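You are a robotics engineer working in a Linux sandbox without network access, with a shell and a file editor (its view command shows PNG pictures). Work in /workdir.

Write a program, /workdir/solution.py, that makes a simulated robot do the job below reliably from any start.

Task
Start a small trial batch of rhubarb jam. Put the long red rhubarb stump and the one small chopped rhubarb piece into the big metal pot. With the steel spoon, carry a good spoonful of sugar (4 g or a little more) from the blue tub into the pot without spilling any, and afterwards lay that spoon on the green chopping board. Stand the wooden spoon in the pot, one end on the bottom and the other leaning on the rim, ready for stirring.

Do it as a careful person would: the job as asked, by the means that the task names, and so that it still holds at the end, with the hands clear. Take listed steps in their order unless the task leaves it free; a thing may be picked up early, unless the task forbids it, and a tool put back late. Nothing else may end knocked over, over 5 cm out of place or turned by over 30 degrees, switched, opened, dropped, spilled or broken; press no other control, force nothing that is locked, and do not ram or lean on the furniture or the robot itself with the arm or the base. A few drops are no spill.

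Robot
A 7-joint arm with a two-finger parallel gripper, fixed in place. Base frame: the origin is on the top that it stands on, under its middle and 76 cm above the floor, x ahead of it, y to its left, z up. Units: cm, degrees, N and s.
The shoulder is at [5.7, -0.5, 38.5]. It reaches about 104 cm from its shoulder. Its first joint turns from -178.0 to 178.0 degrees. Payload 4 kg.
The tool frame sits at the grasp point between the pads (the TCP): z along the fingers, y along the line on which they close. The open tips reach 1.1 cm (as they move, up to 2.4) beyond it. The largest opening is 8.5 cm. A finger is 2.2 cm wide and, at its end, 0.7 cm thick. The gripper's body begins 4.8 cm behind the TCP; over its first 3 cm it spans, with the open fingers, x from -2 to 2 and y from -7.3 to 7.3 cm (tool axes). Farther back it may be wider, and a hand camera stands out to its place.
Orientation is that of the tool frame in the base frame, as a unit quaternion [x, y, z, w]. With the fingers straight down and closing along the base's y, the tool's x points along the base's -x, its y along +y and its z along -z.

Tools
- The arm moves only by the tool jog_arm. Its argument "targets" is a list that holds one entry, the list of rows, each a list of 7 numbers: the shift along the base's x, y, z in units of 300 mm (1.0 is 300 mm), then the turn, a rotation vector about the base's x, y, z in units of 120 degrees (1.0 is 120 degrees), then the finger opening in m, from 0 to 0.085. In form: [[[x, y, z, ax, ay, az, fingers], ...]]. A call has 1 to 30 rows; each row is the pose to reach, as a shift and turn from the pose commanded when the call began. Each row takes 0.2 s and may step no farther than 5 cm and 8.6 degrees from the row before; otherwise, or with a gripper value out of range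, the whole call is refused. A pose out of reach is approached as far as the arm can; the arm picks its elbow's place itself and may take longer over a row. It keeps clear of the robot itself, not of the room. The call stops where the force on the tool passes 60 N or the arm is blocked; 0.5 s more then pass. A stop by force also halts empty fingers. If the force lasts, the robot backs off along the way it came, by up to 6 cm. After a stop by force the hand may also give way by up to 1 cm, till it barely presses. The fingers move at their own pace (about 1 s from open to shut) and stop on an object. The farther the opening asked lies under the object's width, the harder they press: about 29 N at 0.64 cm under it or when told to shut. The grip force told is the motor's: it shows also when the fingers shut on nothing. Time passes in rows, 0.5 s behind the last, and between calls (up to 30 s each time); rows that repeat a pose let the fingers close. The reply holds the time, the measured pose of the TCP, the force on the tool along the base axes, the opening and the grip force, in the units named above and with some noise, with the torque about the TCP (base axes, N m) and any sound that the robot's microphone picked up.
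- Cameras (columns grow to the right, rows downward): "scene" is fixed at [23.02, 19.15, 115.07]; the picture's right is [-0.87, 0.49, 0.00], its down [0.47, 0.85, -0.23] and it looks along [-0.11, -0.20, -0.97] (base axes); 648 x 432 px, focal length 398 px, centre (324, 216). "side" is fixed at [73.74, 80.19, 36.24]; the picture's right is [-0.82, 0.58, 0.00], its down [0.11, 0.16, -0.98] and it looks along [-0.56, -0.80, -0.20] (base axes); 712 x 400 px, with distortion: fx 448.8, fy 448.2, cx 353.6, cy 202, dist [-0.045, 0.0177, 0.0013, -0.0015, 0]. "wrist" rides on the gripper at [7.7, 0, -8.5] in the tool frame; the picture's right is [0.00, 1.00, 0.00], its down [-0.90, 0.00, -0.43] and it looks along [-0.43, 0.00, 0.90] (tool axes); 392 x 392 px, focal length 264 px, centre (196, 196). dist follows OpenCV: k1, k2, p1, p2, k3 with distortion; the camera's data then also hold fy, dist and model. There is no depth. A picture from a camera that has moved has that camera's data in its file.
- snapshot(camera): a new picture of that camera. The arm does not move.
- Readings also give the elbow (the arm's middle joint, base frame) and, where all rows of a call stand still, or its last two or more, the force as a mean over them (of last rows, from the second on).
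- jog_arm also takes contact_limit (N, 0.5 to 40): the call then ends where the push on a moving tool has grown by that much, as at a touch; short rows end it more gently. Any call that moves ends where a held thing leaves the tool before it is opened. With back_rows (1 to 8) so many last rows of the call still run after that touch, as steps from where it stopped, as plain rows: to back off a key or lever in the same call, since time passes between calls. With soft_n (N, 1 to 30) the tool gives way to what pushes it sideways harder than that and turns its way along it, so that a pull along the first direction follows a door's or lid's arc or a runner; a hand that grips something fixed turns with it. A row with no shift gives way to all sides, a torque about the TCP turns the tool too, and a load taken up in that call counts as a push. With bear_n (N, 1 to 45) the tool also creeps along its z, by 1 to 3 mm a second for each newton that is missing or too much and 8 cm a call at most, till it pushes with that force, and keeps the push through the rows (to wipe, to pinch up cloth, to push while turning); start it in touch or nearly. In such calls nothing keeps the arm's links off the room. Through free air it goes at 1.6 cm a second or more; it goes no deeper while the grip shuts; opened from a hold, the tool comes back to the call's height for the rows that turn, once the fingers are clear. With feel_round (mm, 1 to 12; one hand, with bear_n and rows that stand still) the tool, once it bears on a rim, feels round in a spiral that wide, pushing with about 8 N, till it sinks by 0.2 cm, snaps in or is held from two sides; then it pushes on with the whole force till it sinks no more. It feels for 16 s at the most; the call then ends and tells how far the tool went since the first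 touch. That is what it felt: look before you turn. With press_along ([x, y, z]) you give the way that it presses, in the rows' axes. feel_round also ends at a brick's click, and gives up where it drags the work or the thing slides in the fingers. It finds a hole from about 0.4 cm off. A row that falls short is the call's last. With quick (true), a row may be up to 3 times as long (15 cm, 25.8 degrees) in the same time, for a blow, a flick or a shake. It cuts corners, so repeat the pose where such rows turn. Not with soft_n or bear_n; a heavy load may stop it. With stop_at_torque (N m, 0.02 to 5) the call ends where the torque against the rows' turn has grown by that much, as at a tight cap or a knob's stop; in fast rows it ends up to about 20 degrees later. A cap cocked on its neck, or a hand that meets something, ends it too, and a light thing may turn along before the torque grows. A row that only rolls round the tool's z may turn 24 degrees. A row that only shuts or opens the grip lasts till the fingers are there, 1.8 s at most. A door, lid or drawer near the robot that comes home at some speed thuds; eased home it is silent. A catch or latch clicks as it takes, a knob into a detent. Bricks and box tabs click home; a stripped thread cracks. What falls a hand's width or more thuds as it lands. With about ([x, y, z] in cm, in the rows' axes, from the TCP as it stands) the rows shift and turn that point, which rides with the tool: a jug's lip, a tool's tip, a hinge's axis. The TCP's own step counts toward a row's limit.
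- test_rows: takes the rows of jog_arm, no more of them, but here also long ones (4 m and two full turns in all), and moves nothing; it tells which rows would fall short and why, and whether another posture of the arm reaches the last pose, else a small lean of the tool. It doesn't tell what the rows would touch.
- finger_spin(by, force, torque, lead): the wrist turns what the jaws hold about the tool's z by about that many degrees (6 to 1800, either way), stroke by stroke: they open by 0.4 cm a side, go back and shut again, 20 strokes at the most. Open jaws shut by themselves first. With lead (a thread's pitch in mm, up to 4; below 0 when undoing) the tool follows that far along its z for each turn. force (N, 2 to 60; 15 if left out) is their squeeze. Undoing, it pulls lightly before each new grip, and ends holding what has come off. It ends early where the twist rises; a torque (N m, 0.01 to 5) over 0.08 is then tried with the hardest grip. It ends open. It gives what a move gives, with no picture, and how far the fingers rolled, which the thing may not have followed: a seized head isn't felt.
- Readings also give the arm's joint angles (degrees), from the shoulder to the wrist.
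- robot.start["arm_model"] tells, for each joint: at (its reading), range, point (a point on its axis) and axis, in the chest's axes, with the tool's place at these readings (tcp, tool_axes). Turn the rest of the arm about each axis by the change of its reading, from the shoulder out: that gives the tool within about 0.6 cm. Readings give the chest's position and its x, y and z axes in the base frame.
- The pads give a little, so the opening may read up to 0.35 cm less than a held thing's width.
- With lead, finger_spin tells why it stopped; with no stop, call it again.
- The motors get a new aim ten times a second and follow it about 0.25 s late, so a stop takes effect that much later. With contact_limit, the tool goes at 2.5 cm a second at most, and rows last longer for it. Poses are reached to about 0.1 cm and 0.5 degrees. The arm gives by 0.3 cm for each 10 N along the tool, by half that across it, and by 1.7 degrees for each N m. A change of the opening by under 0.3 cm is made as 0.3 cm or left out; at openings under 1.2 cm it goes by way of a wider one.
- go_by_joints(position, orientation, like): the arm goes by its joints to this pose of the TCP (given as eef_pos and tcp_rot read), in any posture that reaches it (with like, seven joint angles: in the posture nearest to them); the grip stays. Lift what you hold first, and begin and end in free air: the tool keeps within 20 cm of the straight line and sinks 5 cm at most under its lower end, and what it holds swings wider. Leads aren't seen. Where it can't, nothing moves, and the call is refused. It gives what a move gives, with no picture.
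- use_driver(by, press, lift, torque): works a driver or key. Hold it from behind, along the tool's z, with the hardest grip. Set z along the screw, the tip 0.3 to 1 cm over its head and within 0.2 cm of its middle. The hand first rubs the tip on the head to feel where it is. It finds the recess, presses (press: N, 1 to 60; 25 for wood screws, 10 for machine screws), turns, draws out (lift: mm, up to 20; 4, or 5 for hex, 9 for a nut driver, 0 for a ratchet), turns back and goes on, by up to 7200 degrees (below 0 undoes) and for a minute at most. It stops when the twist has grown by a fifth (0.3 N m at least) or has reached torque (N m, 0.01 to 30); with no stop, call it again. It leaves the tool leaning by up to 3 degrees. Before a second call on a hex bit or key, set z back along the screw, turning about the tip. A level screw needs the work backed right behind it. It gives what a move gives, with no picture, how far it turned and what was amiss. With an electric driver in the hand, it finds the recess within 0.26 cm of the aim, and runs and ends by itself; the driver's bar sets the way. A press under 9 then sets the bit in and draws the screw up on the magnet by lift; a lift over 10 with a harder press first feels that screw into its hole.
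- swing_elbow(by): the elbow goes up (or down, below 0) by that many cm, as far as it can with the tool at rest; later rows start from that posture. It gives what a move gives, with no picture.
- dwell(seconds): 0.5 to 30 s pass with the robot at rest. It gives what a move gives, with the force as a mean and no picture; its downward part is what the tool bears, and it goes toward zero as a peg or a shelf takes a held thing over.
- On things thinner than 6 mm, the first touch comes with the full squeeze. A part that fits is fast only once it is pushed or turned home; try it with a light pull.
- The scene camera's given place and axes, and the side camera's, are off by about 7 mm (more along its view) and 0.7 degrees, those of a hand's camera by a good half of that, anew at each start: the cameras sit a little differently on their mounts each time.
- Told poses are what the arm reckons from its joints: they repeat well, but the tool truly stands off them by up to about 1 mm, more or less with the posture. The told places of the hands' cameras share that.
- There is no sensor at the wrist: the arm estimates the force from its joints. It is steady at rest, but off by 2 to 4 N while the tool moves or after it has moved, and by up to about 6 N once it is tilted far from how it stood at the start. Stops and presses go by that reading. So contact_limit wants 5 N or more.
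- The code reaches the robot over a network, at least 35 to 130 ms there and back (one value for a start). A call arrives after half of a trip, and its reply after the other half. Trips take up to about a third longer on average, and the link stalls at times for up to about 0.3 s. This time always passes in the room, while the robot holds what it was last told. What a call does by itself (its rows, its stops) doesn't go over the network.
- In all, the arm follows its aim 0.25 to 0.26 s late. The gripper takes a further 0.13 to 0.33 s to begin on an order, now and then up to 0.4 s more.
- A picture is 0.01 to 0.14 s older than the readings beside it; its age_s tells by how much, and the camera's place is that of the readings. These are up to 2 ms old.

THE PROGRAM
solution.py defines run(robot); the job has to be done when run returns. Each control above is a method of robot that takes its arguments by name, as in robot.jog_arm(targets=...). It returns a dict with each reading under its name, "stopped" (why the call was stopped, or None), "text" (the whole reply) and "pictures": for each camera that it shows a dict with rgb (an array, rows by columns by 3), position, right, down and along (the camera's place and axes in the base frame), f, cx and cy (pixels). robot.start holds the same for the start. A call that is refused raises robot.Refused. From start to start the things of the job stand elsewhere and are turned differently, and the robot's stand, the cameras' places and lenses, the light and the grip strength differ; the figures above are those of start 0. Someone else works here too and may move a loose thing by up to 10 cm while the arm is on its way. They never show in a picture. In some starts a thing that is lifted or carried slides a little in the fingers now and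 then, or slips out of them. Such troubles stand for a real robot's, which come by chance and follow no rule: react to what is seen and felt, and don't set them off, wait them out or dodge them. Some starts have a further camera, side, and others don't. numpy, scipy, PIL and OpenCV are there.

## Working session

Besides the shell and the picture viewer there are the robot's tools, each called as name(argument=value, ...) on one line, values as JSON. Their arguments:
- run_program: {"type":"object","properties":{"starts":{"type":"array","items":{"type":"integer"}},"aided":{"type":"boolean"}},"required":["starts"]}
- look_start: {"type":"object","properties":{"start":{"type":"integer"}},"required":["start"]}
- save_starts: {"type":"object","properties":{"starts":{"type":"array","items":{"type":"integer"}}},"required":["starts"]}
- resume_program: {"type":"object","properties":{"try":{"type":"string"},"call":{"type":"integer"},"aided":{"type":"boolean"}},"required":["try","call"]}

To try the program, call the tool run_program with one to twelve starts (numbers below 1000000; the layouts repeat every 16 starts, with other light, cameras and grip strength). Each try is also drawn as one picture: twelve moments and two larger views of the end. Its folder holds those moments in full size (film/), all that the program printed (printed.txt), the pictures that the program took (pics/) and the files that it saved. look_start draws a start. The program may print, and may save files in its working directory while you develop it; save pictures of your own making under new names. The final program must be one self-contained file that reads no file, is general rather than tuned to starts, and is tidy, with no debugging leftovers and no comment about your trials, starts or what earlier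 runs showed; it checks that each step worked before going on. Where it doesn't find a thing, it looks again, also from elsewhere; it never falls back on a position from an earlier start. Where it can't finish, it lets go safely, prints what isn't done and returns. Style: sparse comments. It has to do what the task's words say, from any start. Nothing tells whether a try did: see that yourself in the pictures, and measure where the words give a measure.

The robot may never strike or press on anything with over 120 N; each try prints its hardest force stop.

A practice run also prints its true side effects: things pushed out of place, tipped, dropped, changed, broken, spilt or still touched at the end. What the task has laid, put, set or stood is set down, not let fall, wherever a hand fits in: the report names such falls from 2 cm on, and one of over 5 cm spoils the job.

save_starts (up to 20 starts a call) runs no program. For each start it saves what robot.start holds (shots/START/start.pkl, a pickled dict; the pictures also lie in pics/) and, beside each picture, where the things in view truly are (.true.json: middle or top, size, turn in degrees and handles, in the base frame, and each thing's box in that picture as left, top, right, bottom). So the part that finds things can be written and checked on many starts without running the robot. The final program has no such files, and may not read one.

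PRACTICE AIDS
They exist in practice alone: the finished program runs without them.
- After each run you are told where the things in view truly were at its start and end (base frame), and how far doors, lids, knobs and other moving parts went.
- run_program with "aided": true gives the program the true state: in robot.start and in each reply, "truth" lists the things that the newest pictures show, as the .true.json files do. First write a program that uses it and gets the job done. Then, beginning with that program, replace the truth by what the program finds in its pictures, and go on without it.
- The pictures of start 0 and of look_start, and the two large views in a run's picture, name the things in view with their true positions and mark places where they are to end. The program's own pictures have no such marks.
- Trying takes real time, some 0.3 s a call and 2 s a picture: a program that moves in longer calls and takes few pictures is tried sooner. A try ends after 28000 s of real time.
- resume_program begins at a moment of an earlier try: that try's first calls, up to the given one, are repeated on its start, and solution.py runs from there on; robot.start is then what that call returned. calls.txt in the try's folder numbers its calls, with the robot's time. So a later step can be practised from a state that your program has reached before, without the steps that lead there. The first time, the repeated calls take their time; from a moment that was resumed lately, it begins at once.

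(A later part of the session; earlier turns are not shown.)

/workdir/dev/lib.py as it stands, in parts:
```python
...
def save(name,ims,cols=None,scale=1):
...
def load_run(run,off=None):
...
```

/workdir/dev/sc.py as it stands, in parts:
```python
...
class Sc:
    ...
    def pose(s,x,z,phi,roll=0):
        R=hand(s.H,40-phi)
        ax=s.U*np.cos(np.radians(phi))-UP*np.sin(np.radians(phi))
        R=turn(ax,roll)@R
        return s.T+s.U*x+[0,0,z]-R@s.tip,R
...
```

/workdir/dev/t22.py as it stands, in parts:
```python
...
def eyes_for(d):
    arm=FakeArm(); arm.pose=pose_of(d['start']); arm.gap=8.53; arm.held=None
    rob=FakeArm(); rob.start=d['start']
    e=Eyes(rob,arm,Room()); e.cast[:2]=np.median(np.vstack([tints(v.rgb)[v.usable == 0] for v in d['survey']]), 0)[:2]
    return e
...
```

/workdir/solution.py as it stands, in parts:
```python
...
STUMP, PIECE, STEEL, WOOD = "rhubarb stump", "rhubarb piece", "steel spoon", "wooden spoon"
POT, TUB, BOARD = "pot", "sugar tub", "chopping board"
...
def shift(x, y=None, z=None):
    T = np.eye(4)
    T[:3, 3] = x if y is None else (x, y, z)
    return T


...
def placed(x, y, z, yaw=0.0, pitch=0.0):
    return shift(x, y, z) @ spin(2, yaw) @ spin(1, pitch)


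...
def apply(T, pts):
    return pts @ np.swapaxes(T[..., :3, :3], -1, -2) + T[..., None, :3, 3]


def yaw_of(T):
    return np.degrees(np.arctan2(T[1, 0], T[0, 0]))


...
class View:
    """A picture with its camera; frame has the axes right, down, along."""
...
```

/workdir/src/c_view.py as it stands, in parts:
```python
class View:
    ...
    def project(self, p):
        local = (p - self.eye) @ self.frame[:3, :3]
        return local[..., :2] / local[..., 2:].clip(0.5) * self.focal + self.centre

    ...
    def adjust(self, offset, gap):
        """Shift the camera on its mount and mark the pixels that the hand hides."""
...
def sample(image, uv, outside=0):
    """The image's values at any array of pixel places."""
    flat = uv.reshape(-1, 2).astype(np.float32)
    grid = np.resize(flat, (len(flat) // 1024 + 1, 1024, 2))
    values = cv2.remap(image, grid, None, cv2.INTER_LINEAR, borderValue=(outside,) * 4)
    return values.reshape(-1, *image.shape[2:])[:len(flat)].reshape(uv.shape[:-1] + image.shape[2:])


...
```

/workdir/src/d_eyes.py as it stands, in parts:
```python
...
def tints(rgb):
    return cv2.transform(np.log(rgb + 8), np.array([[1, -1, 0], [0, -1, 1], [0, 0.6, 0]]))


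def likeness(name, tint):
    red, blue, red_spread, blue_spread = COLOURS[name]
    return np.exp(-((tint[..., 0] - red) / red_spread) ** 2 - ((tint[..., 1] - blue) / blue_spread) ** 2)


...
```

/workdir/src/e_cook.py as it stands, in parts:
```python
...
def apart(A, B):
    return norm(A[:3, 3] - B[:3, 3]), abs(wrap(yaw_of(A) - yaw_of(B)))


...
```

```bash
cd /workdir && cat > dev/shadow.py <<'E'


import pickle, time
TRUE = {STUMP: 'rhubarb stump', PIECE: 'rhubarb piece', STEEL: 'spoon', WOOD: 'wooden spoon', POT: 'stock pot', TUB: 'sugar tub', BOARD: 'chopping board'}
def true_pose(name, truth):
    for t in truth:
        if t['name'] == TRUE[name]:
            T = placed(t['centre'][0], t['centre'][1], t['foot_top_z'][0], t['yaw'])
            return T @ shift(0, 1.75, 0) if name == BOARD else T
def err(name,T,G):
    if T is None or G is None: return 'none'
    if name==STUMP: G=G@shift(0,.35,0)
    E=np.linalg.inv(G)@T; p={PIECE:90,BOARD:180,POT:180}.get(name,360)
    return f'dx {E[0,3]:5.2f} dy {E[1,3]:5.2f} dz {E[2,3]:5.2f} yaw {(yaw_of(E)+p/2)%p-p/2:6.1f}' if name not in (TUB,) else f'dx {T[0,3]-G[0,3]:5.2f} dy {T[1,3]-G[1,3]:5.2f}'
class Eyes(Eyes):
    def __init__(self, *a):
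        super().__init__(*a); self.log = []
        np.set_printoptions(precision=2, suppress=True, linewidth=200)
    def dump(self):
        pickle.dump(dict(log=self.log, start=self.robot.start, off=self.offset, cast=self.cast, not_bare=None if self.not_bare is None else self.not_bare.data.astype(np.float32), clutter=None if self.room.clutter is None else self.room.clutter.data), open('log.pkl', 'wb'))
    def shoot(self):
        r = self.robot.snapshot(camera='wrist')
        v = View(r['pictures']['wrist'], self.arm.pose); v.adjust(self.offset, self.arm.gap)
        t = r.get('truth', [])
        v.truth = t['things'] if isinstance(t, dict) else t
        v.entry = dict(view=r['pictures']['wrist'], pose=self.arm.pose.copy(), gap=self.arm.gap, truth=v.truth, held=self.arm.held, in_hand=self.arm.in_hand, use=[], things=dict(self.things))
        v.k = len(self.log); self.log.append(v.entry); self.last = v
        if v.k > 20: self.dump()
        return v
    def calibrate(self, views):
        super().calibrate(views)
        for v in views: v.entry['use'].append(('survey',))
        print('  offset', self.offset, 'cast', self.cast)
    def locate(self, name, views, near, reach):
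        T, self.value = super().locate(name, views, near, reach)
        return T, self.value
    def find(self, name, views, near=None, reach=85):
        ok = super().find(name, views, near, reach)
        for v in views: v.entry['use'].append(('find', name, near, reach))
        print(f'  {views[0].k:3} {name:15} {self.value:.2f}', err(name, self.things.get(name), true_pose(name, sum([v.truth for v in views[::-1]], []))) if ok else 'NOT FOUND', '' if near is None or not ok else np.array(apart(near, self.things[name])))
        return ok
    def check_hold(self):
        before = self.arm.in_hand
        v, T = super().check_hold()
        v.entry['use'].append(('hold',)); v.entry['fit'] = T
        E = np.linalg.inv(before) @ self.arm.in_hand
        print(f'  {v.k:3} hold gap {self.arm.gap} change', E[:3, 3], round(np.degrees(np.arcsin(-E[2, 0])), 1), 'true centre', [((np.linalg.inv(v.hand @ self.arm.in_hand) @ [*t['centre'], 1])[:3], t['tilt']) for t in v.truth if t['name'] == 'spoon'])
        return v, T
    def sugar_level(self, views):
        for v in views: v.entry['use'].append(('level',))
        z = super().sugar_level(views); print('  level', z)
        return z
    def sugar_on_spoon(self):
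        g = super().sugar_on_spoon(); self.last.entry['use'].append(('load', g)); self.dump()
        return g
    def find_leaning(self, view):
        ok = super().find_leaning(view); view.entry['use'].append(('standing',)); self.dump()
        T = self.things.get(WOOD)
        print(f'  {view.k:3} leaning', ok, None if T is None else (apply(T, np.array([[0, 0, .8]]))[0], yaw_of(T), np.degrees(np.arcsin(-T[2, 0]))), [(t['centre'], t['yaw'], t['tilt'], t['foot_top_z']) for t in view.truth if t['name'] == 'wooden spoon'])
        return ok
E
echo 'cd /workdir; cat src/[a-d]_*.py dev/shadow.py src/e_cook.py > solution.py' > dev/build_shadow.sh; echo 'cd /workdir; cat src/[a-e]_*.py > solution.py' > dev/build.sh; sh dev/build_shadow.sh; python -c "import solution"
```

```text
(no output)
```

run_program(starts=[28,32], aided=true)

```text
start 28: the program ran to its end; ended at 306 s after 157 calls; force stops 0; side effects: none; picture: runs/016_start28/film.png
truly, at the start (base frame, cm): rhubarb stump middle [40.0, 28.3, 1.7], turned -76.0 degrees; stock pot middle [33.0, -4.0, 8.0], turned -45.0 degrees; rhubarb piece middle [32.2, 34.3, 1.6], turned -55.0 degrees; spoon middle [9.1, 33.7, 0.9], turned 163.0 degrees; sugar tub middle [18.0, -20.0, 7.3], turned -90.0 degrees; chopping board middle [32.6, 37.9, 0.4], turned -89.0 degrees; wooden spoon middle [32.0, 18.0, 0.8], turned 0.0 degrees; pot top [33.0, -4.0, 0.5], turned -45.0 degrees
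truly, at the end (base frame, cm): rhubarb stump middle [30.8, -6.8, 1.4], turned -76.0 degrees; stock pot middle [33.0, -4.0, 8.0], turned -45.0 degrees; rhubarb piece middle [31.5, -1.0, 1.3], turned -120.0 degrees; spoon middle [37.4, 38.0, 1.7], turned 92.0 degrees; sugar tub middle [18.0, -20.0, 7.3], turned -90.0 degrees; chopping board middle [32.6, 37.9, 0.4], turned -89.0 degrees; wooden spoon middle [29.2, -1.6, 10.7], turned -30.0 degrees; pot top [33.0, -4.0, 0.5], turned -45.0 degrees
truly, parts that move: shutter button slides from 0 (shut) to 2 (open) mm: -0 at the start, -0 to -0 on the way, -0 at the end
 over the table
   21 rhubarb stump   0.41 dx -0.08 dy  0.18 dz  0.00 yaw   -1.8 [11.27 10.94]
   22 rhubarb piece   0.40 dx -0.18 dy  0.11 dz  0.00 yaw    1.4 [  4.37 144.86]
   23 rhubarb stump   0.52 dx -0.62 dy  0.24 dz  0.00 yaw    0.6 [0.54 2.39]
   24 rhubarb stump   0.51 dx -0.67 dy  0.21 dz  0.00 yaw   -1.4 [0.06 1.94]
   25 pot             0.49 dx -0.04 dy  0.34 dz  0.00 yaw   -1.0 [0.37 0.  ]
   26 rhubarb stump   0.63 dx -0.01 dy  0.22 dz  0.00 yaw   -1.0 [0.75 2.62]
done: put the rhubarb stump into the pot
   27 rhubarb piece   0.65 dx -0.01 dy -0.05 dz  0.00 yaw   -1.6 [0.23 2.97]
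   28 rhubarb piece   0.73 dx -0.20 dy -0.04 dz  0.00 yaw    0.0 [0.19 1.58]
   29 pot             0.50 dx -0.02 dy -0.00 dz  0.00 yaw   -1.0 [0.35 0.  ]
   30 rhubarb piece   0.61 dx  0.11 dy -0.11 dz  0.00 yaw   -1.9 [0.3  2.19]
done: put the rhubarb piece into the pot
   31 sugar tub       0.82 dx  0.09 dy  0.04 [0.13 0.  ]
  level 9.99651328058889
   34 steel spoon     0.73 dx -0.09 dy -0.20 dz  0.00 yaw    0.5 [0.2  0.38]
   35 steel spoon     0.81 dx -0.13 dy -0.15 dz  0.00 yaw    0.5 [0.06 0.  ]
   36 hold gap 0.92 change [ 0.06  0.   -0.01] 0.2 true centre [(array([0.02, 0.03, 0.92]), 5)]
   37 sugar tub       0.52 dx  0.13 dy  0.08 [0.06 0.  ]
   38 hold gap 0.92 change [-0.    0.    0.04] -1.3 true centre [(array([0.1 , 0.01, 0.9 ]), 5)]
   39 hold gap 0.92 change [0.04 0.   0.01] -0.3 true centre [(array([0.04, 0.05, 0.81]), 5)]
about 6.0 g of sugar on the spoon
   40 pot             0.53 dx -0.04 dy  0.01 dz  0.00 yaw   -1.0 [0.03 0.  ]
   41 hold gap 0.92 change [ 0.07  0.   -0.04] 1.0 true centre [(array([0.01, 0.06, 0.87]), 5)]
done: carry a spoonful of sugar into the pot
   42 chopping board  0.52 dx -0.02 dy  0.08 dz  0.00 yaw    0.5 [0.2 0.2]
   43 hold gap 0.92 change [-0.01  0.   -0.05] 1.4 true centre [(array([0.  , 0.06, 0.94]), 5)]
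   44 steel spoon     0.66 dx  0.08 dy -0.12 dz  0.00 yaw    0.4 [0.1  1.17]
done: lay the steel spoon on the board
   45 wooden spoon    0.72 dx  0.10 dy  0.19 dz  0.00 yaw    0.0 [0.22 0.1 ]
   46 wooden spoon    0.69 dx  0.21 dy  0.19 dz  0.00 yaw    0.0 [0.11 0.  ]
   47 pot             0.59 dx -0.12 dy  0.22 dz  0.00 yaw   -1.0 [0.23 0.  ]
   48 pot             0.63 dx -0.03 dy  0.18 dz  0.00 yaw   -1.0 [0.1 0. ]
   48 leaning True (array([29.17, -1.34, 10.79]), np.float64(-30.00000000000003), np.float64(44.05468441306775)) [([29.2, -1.6, 10.7], -30.0, 44, [-0.3, 21.7])]
done: stand the wooden spoon in the pot

start 32: the program ran to its end; ended at 365 s after 173 calls; force stops 0; side effects: none; picture: runs/016_start32/film.png
truly, at the start (base frame, cm): rhubarb stump middle [40.0, 18.3, 1.7], turned -76.0 degrees; stock pot middle [33.0, -14.0, 8.0], turned -45.0 degrees; rhubarb piece middle [32.2, 24.3, 1.6], turned -55.0 degrees; spoon middle [-4.0, 26.6, 0.9], turned -90.0 degrees; sugar tub middle [18.0, -30.0, 7.3], turned -90.0 degrees; chopping board middle [32.6, 27.9, 0.4], turned -89.0 degrees; wooden spoon middle [32.0, 8.0, 0.8], turned 0.0 degrees; pot top [33.0, -14.0, 0.5], turned -45.0 degrees; rhubarb stalk middle [29.8, 53.7, 20.2], turned -89.0 degrees; rhubarb stalk middle [22.1, 57.8, 26.8], turned -81.0 degrees; rhubarb stalk middle [31.3, 62.0, 24.1], turned -28.0 degrees; rhubarb stalk middle [32.3, 61.1, 20.7], turned -71.0 degrees
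truly, at the end (base frame, cm): rhubarb stump middle [29.8, -15.2, 1.4], turned -98.0 degrees; stock pot middle [33.0, -14.0, 8.0], turned -45.0 degrees; rhubarb piece middle [33.4, -9.8, 1.3], turned -140.0 degrees; spoon middle [37.6, 27.7, 1.7], turned 106.0 degrees; sugar tub middle [18.0, -30.0, 7.3], turned -90.0 degrees; chopping board middle [32.6, 27.9, 0.4], turned -89.0 degrees; wooden spoon middle [29.2, -16.1, 10.6], turned 29.0 degrees
truly, parts that move: shutter button slides from 0 (shut) to 2 (open) mm: -0 at the start, -0 to -0 on the way, -0 at the end; bucket handle turns from 0 (shut) to 251 (open) degrees: -0 at the start, -0 to -0 on the way, -0 at the end
.50 dx -0.54 dy  0.25 dz  0.00 yaw    0.1 [0.19 0.47]
   25 pot             0.53 dx  0.08 dy -0.25 dz  0.00 yaw   -1.0 [0.27 0.  ]
   26 rhubarb stump   0.74 dx  0.15 dy  0.22 dz  0.00 yaw   -0.9 [0.79 1.47]
done: put the rhubarb stump into the pot
   27 rhubarb piece   0.66 dx -0.18 dy -0.08 dz  0.00 yaw   -2.6 [0.4  4.21]
   28 rhubarb piece   0.73 dx -0.22 dy -0.07 dz  0.00 yaw   -0.4 [0.04 2.27]
   29 pot             0.50 dx -0.13 dy  0.15 dz  0.00 yaw   -1.0 [0.45 0.  ]
   30 rhubarb piece   0.83 dx -0.13 dy -0.21 dz  0.00 yaw    0.4 [0.26 0.  ]
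done: put the rhubarb piece into the pot
   31 sugar tub       0.79 dx  0.03 dy  0.14 [0.46 0.  ]
  level 9.851753161794768
   34 steel spoon     0.73 dx  0.39 dy  0.21 dz  0.00 yaw    0.1 [0.42 0.87]
   35 steel spoon     0.76 dx -0.01 dy  0.11 dz  0.00 yaw    0.2 [0.41 0.1 ]
   36 hold gap 0.87 change [-0.18  0.    0.  ] -0.1 true centre [(array([ 0.16, -0.  ,  0.88]), 0)]
   37 steel spoon     0.72 dx -0.31 dy -0.16 dz  0.00 yaw   -0.5 [0.18 0.38]
   38 steel spoon     0.78 dx -0.17 dy -0.08 dz  0.00 yaw   -0.5 [0.16 0.  ]
   39 hold gap 0.91 change [ 0.08 -0.   -0.03] 0.8 true centre [(array([ 0.04, -0.01,  0.93]), 2)]
   40 sugar tub       0.53 dx -0.00 dy  0.17 [0.05 0.  ]
   41 hold gap 0.91 change [-0.14 -0.    0.03] -0.9 true centre [(array([ 0.28, -0.02,  0.85]), 2)]
   42 hold gap 0.91 change [ 0.04  0.   -0.03] 0.9 true centre [(array([0.13, 0.08, 0.82]), 3)]
about 6.0 g of sugar on the spoon
   43 pot             0.62 dx -0.09 dy  0.25 dz  0.00 yaw   -1.0 [0.11 0.  ]
   44 hold gap 0.91 change [-0.    0.   -0.04] 1.3 true centre [(array([ 0.11, -0.03,  0.77]), 2)]
done: carry a spoonful of sugar into the pot
   45 chopping board  0.54 dx  0.35 dy  0.17 dz  0.00 yaw   -0.0 [0.02 0.2 ]
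   46 hold gap 0.91 change [ 0.1   0.   -0.03] 0.8 true centre [(array([-0.03,  0.03,  0.91]), 2)]
   47 steel spoon     0.69 dx -0.28 dy -0.13 dz  0.10 yaw   -0.4 [0.34 0.79]
done: lay the steel spoon on the board
   48 wooden spoon    0.74 dx  0.19 dy  0.12 dz  0.00 yaw   -0.3 [0.56 0.56]
   49 wooden spoon    0.72 dx  0.23 dy  0.10 dz  0.00 yaw   -0.2 [0.04 0.11]
   50 pot             0.52 dx -0.07 dy  0.17 dz  0.00 yaw   -1.0 [0.08 0.  ]
   51 pot             0.70 dx -0.16 dy  0.26 dz  0.00 yaw   -1.0 [0.13 0.  ]
   51 leaning True (array([ 29.24, -15.73,  10.64]), np.float64(29.000000000000004), np.float64(43.24264369531664)) [([29.2, -16.1, 10.6], 29.0, 43, [-0.3, 21.4])]
done: stand the wooden spoon in the pot
```

View /workdir/runs/016_start28/film.png

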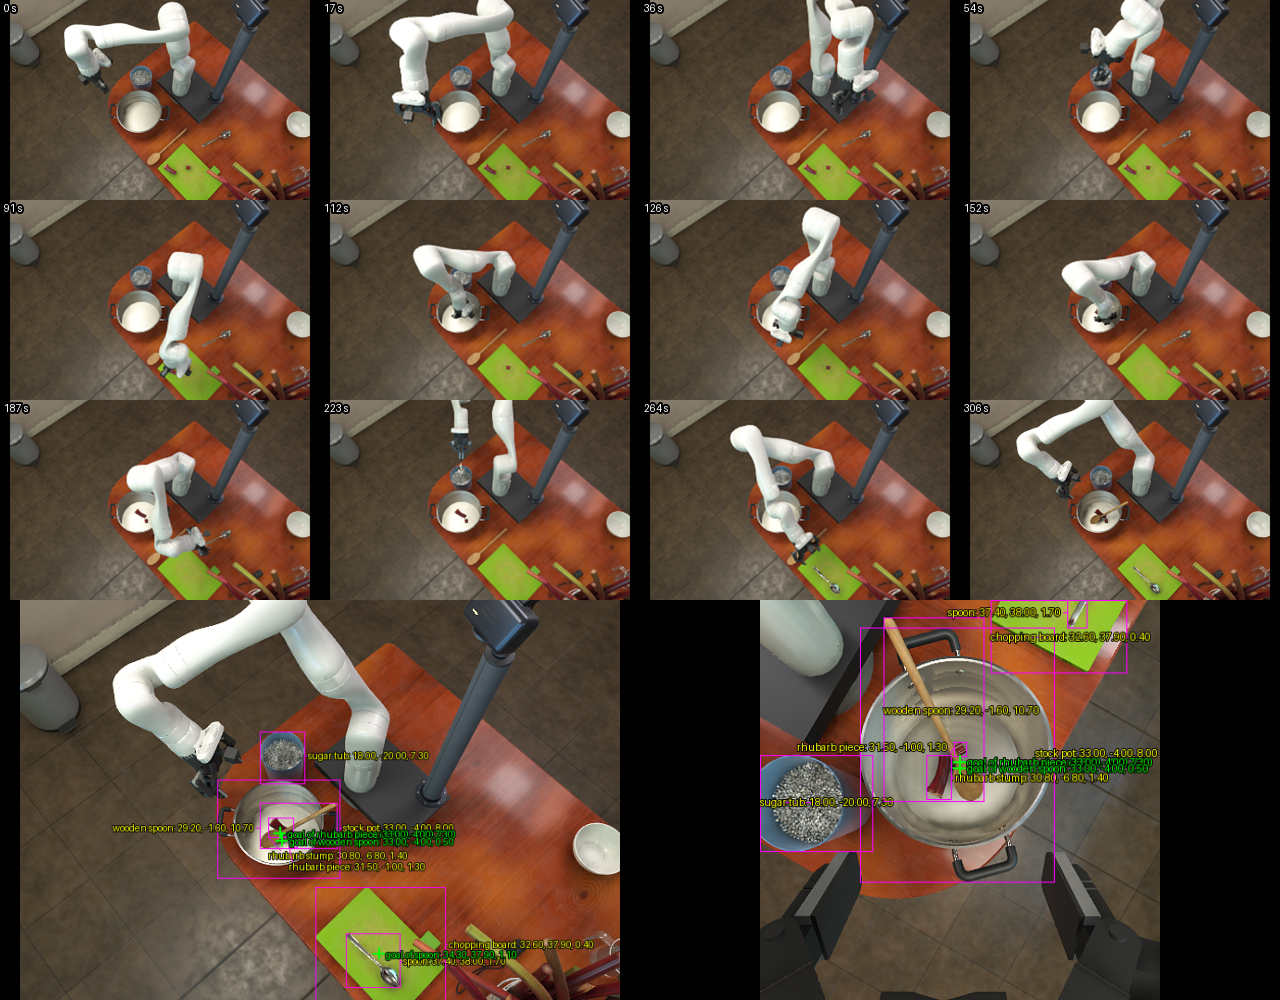

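```bash
cd /workdir && head -12 runs/016_start28/printed.txt runs/016_start32/printed.txt; cat > dev/t28.py <<'E'
__name__='x'
exec(open('dev/t22.py').read())
ims=[]
for run,ks in (('016_start28',(21,23,24,26)),('016_start32',(21,23,24,26)),('015_start4',(21,22))):
    d=load_run(run); e=eyes_for(d)
    for k in ks:
      for name in (STUMP,PIECE):
        v=d['views'][k]; T=true_pose(name,v.e['truth'])
        if T is None or name==PIECE and k!=21: continue
        res=.04; x,y=np.meshgrid(np.arange(-5,5,res),np.arange(2.6,-2.6,-res))
        uv=v.project(apply(T,np.dstack([x,y,0*x+1]).reshape(-1,3)).reshape(*x.shape,3)); t=tints(v.rgb)-e.cast
        ims.append(np.vstack([sample(v.rgb,uv),np.dstack([sample(likeness(name,t),uv)*255]*3)]))
        m=(abs(x)<(3 if name==STUMP else .7))&(abs(y-(.3 if name==STUMP else 0))<.7); print(run,k,name,np.percentile(sample(t,uv)[m],[10,50,90],axis=0).T.ravel())
save('a',ims,7)
E
python dev/t28.py
```

```text
==> runs/016_start28/printed.txt <==
  offset [ 0.46  0.46 -0.34] cast [ 0.02 -0.07  0.  ]
    0 pot             0.63 dx  0.23 dy  0.10 dz  0.00 yaw   -1.0 
    0 sugar tub       0.47 dx  0.22 dy  0.04 
    0 chopping board  0.69 dx -0.14 dy  0.25 dz  0.00 yaw    0.3 
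    0 wooden spoon    0.63 dx  0.30 dy  0.10 dz  0.00 yaw   -0.1 
    0 steel spoon     0.64 dx -0.24 dy -0.33 dz  0.00 yaw    0.1 
done: look over the table
   21 rhubarb stump   0.41 dx -0.08 dy  0.18 dz  0.00 yaw   -1.8 [11.27 10.94]
   22 rhubarb piece   0.40 dx -0.18 dy  0.11 dz  0.00 yaw    1.4 [  4.37 144.86]
   23 rhubarb stump   0.52 dx -0.62 dy  0.24 dz  0.00 yaw    0.6 [0.54 2.39]
   24 rhubarb stump   0.51 dx -0.67 dy  0.21 dz  0.00 yaw   -1.4 [0.06 1.94]
   25 pot             0.49 dx -0.04 dy  0.34 dz  0.00 yaw   -1.0 [0.37 0.  ]

==> runs/016_start32/printed.txt <==
  offset [-0.02 -0.17 -0.2 ] cast [ 0.05 -0.11  0.  ]
    0 pot             0.68 dx -0.18 dy -0.18 dz  0.00 yaw   -1.0 
    0 sugar tub       0.54 dx -0.40 dy  0.30 
    0 chopping board  0.63 dx  0.37 dy  0.17 dz  0.00 yaw   -0.2 
    0 wooden spoon    0.54 dx  0.14 dy -0.44 dz  0.00 yaw    0.2 
    0 steel spoon     0.59 dx  0.26 dy  0.61 dz  0.00 yaw    1.0 
done: look over the table
   21 rhubarb stump   0.42 dx -0.05 dy  0.41 dz  0.00 yaw   -1.0 [10.98 12.25]
   22 rhubarb piece   0.44 dx  0.02 dy  0.27 dz  0.00 yaw    1.6 [  3.85 144.22]
   23 rhubarb stump   0.51 dx -0.35 dy  0.28 dz  0.00 yaw    0.6 [0.33 1.53]
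   24 rhubarb stump   0.50 dx -0.54 dy  0.25 dz  0.00 yaw    0.1 [0.19 0.47]
   25 pot             0.53 dx  0.08 dy -0.25 dz  0.00 yaw   -1.0 [0.27 0.  ]
016_start28 21 rhubarb stump [ 0.36  0.59  0.96 -0.07  0.03  0.12  2.33  2.59  2.76]
016_start28 21 rhubarb piece [ 0.55  0.82  0.88 -0.34  0.    0.05  2.36  2.4   2.53]
016_start28 23 rhubarb stump [ 0.45  0.75  1.1  -0.08  0.04  0.1   2.23  2.46  2.68]
016_start28 24 rhubarb stump [ 0.42  0.93  1.14 -0.03  0.05  0.11  2.12  2.27  2.61]
016_start28 26 rhubarb stump [ 0.4   0.64  0.8  -0.08 -0.03  0.01  2.35  2.42  2.62]
016_start32 21 rhubarb stump [ 0.42  0.7   1.04 -0.27  0.03  0.09  2.27  2.48  2.68]
016_start32 21 rhubarb piece [ 0.42  0.85  0.9  -0.49  0.01  0.05  2.35  2.4   2.62]
016_start32 23 rhubarb stump [ 0.47  0.78  1.13 -0.01  0.04  0.11  2.24  2.5   2.68]
016_start32 24 rhubarb stump [ 0.43  0.93  1.15 -0.    0.05  0.11  2.16  2.37  2.64]
016_start32 26 rhubarb stump [ 0.49  0.76  0.89 -0.1  -0.05  0.02  2.3   2.4   2.6 ]
015_start4 21 rhubarb stump [0.29 0.61 0.94 0.01 0.07 0.13 2.41 2.67 2.99]
015_start4 21 rhubarb piece [ 0.69  0.86  0.91 -0.01  0.04  0.06  2.35  2.42  2.51]
015_start4 22 rhubarb stump [0.55 0.75 0.96 0.04 0.08 0.11 2.38 2.5  2.75]
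```

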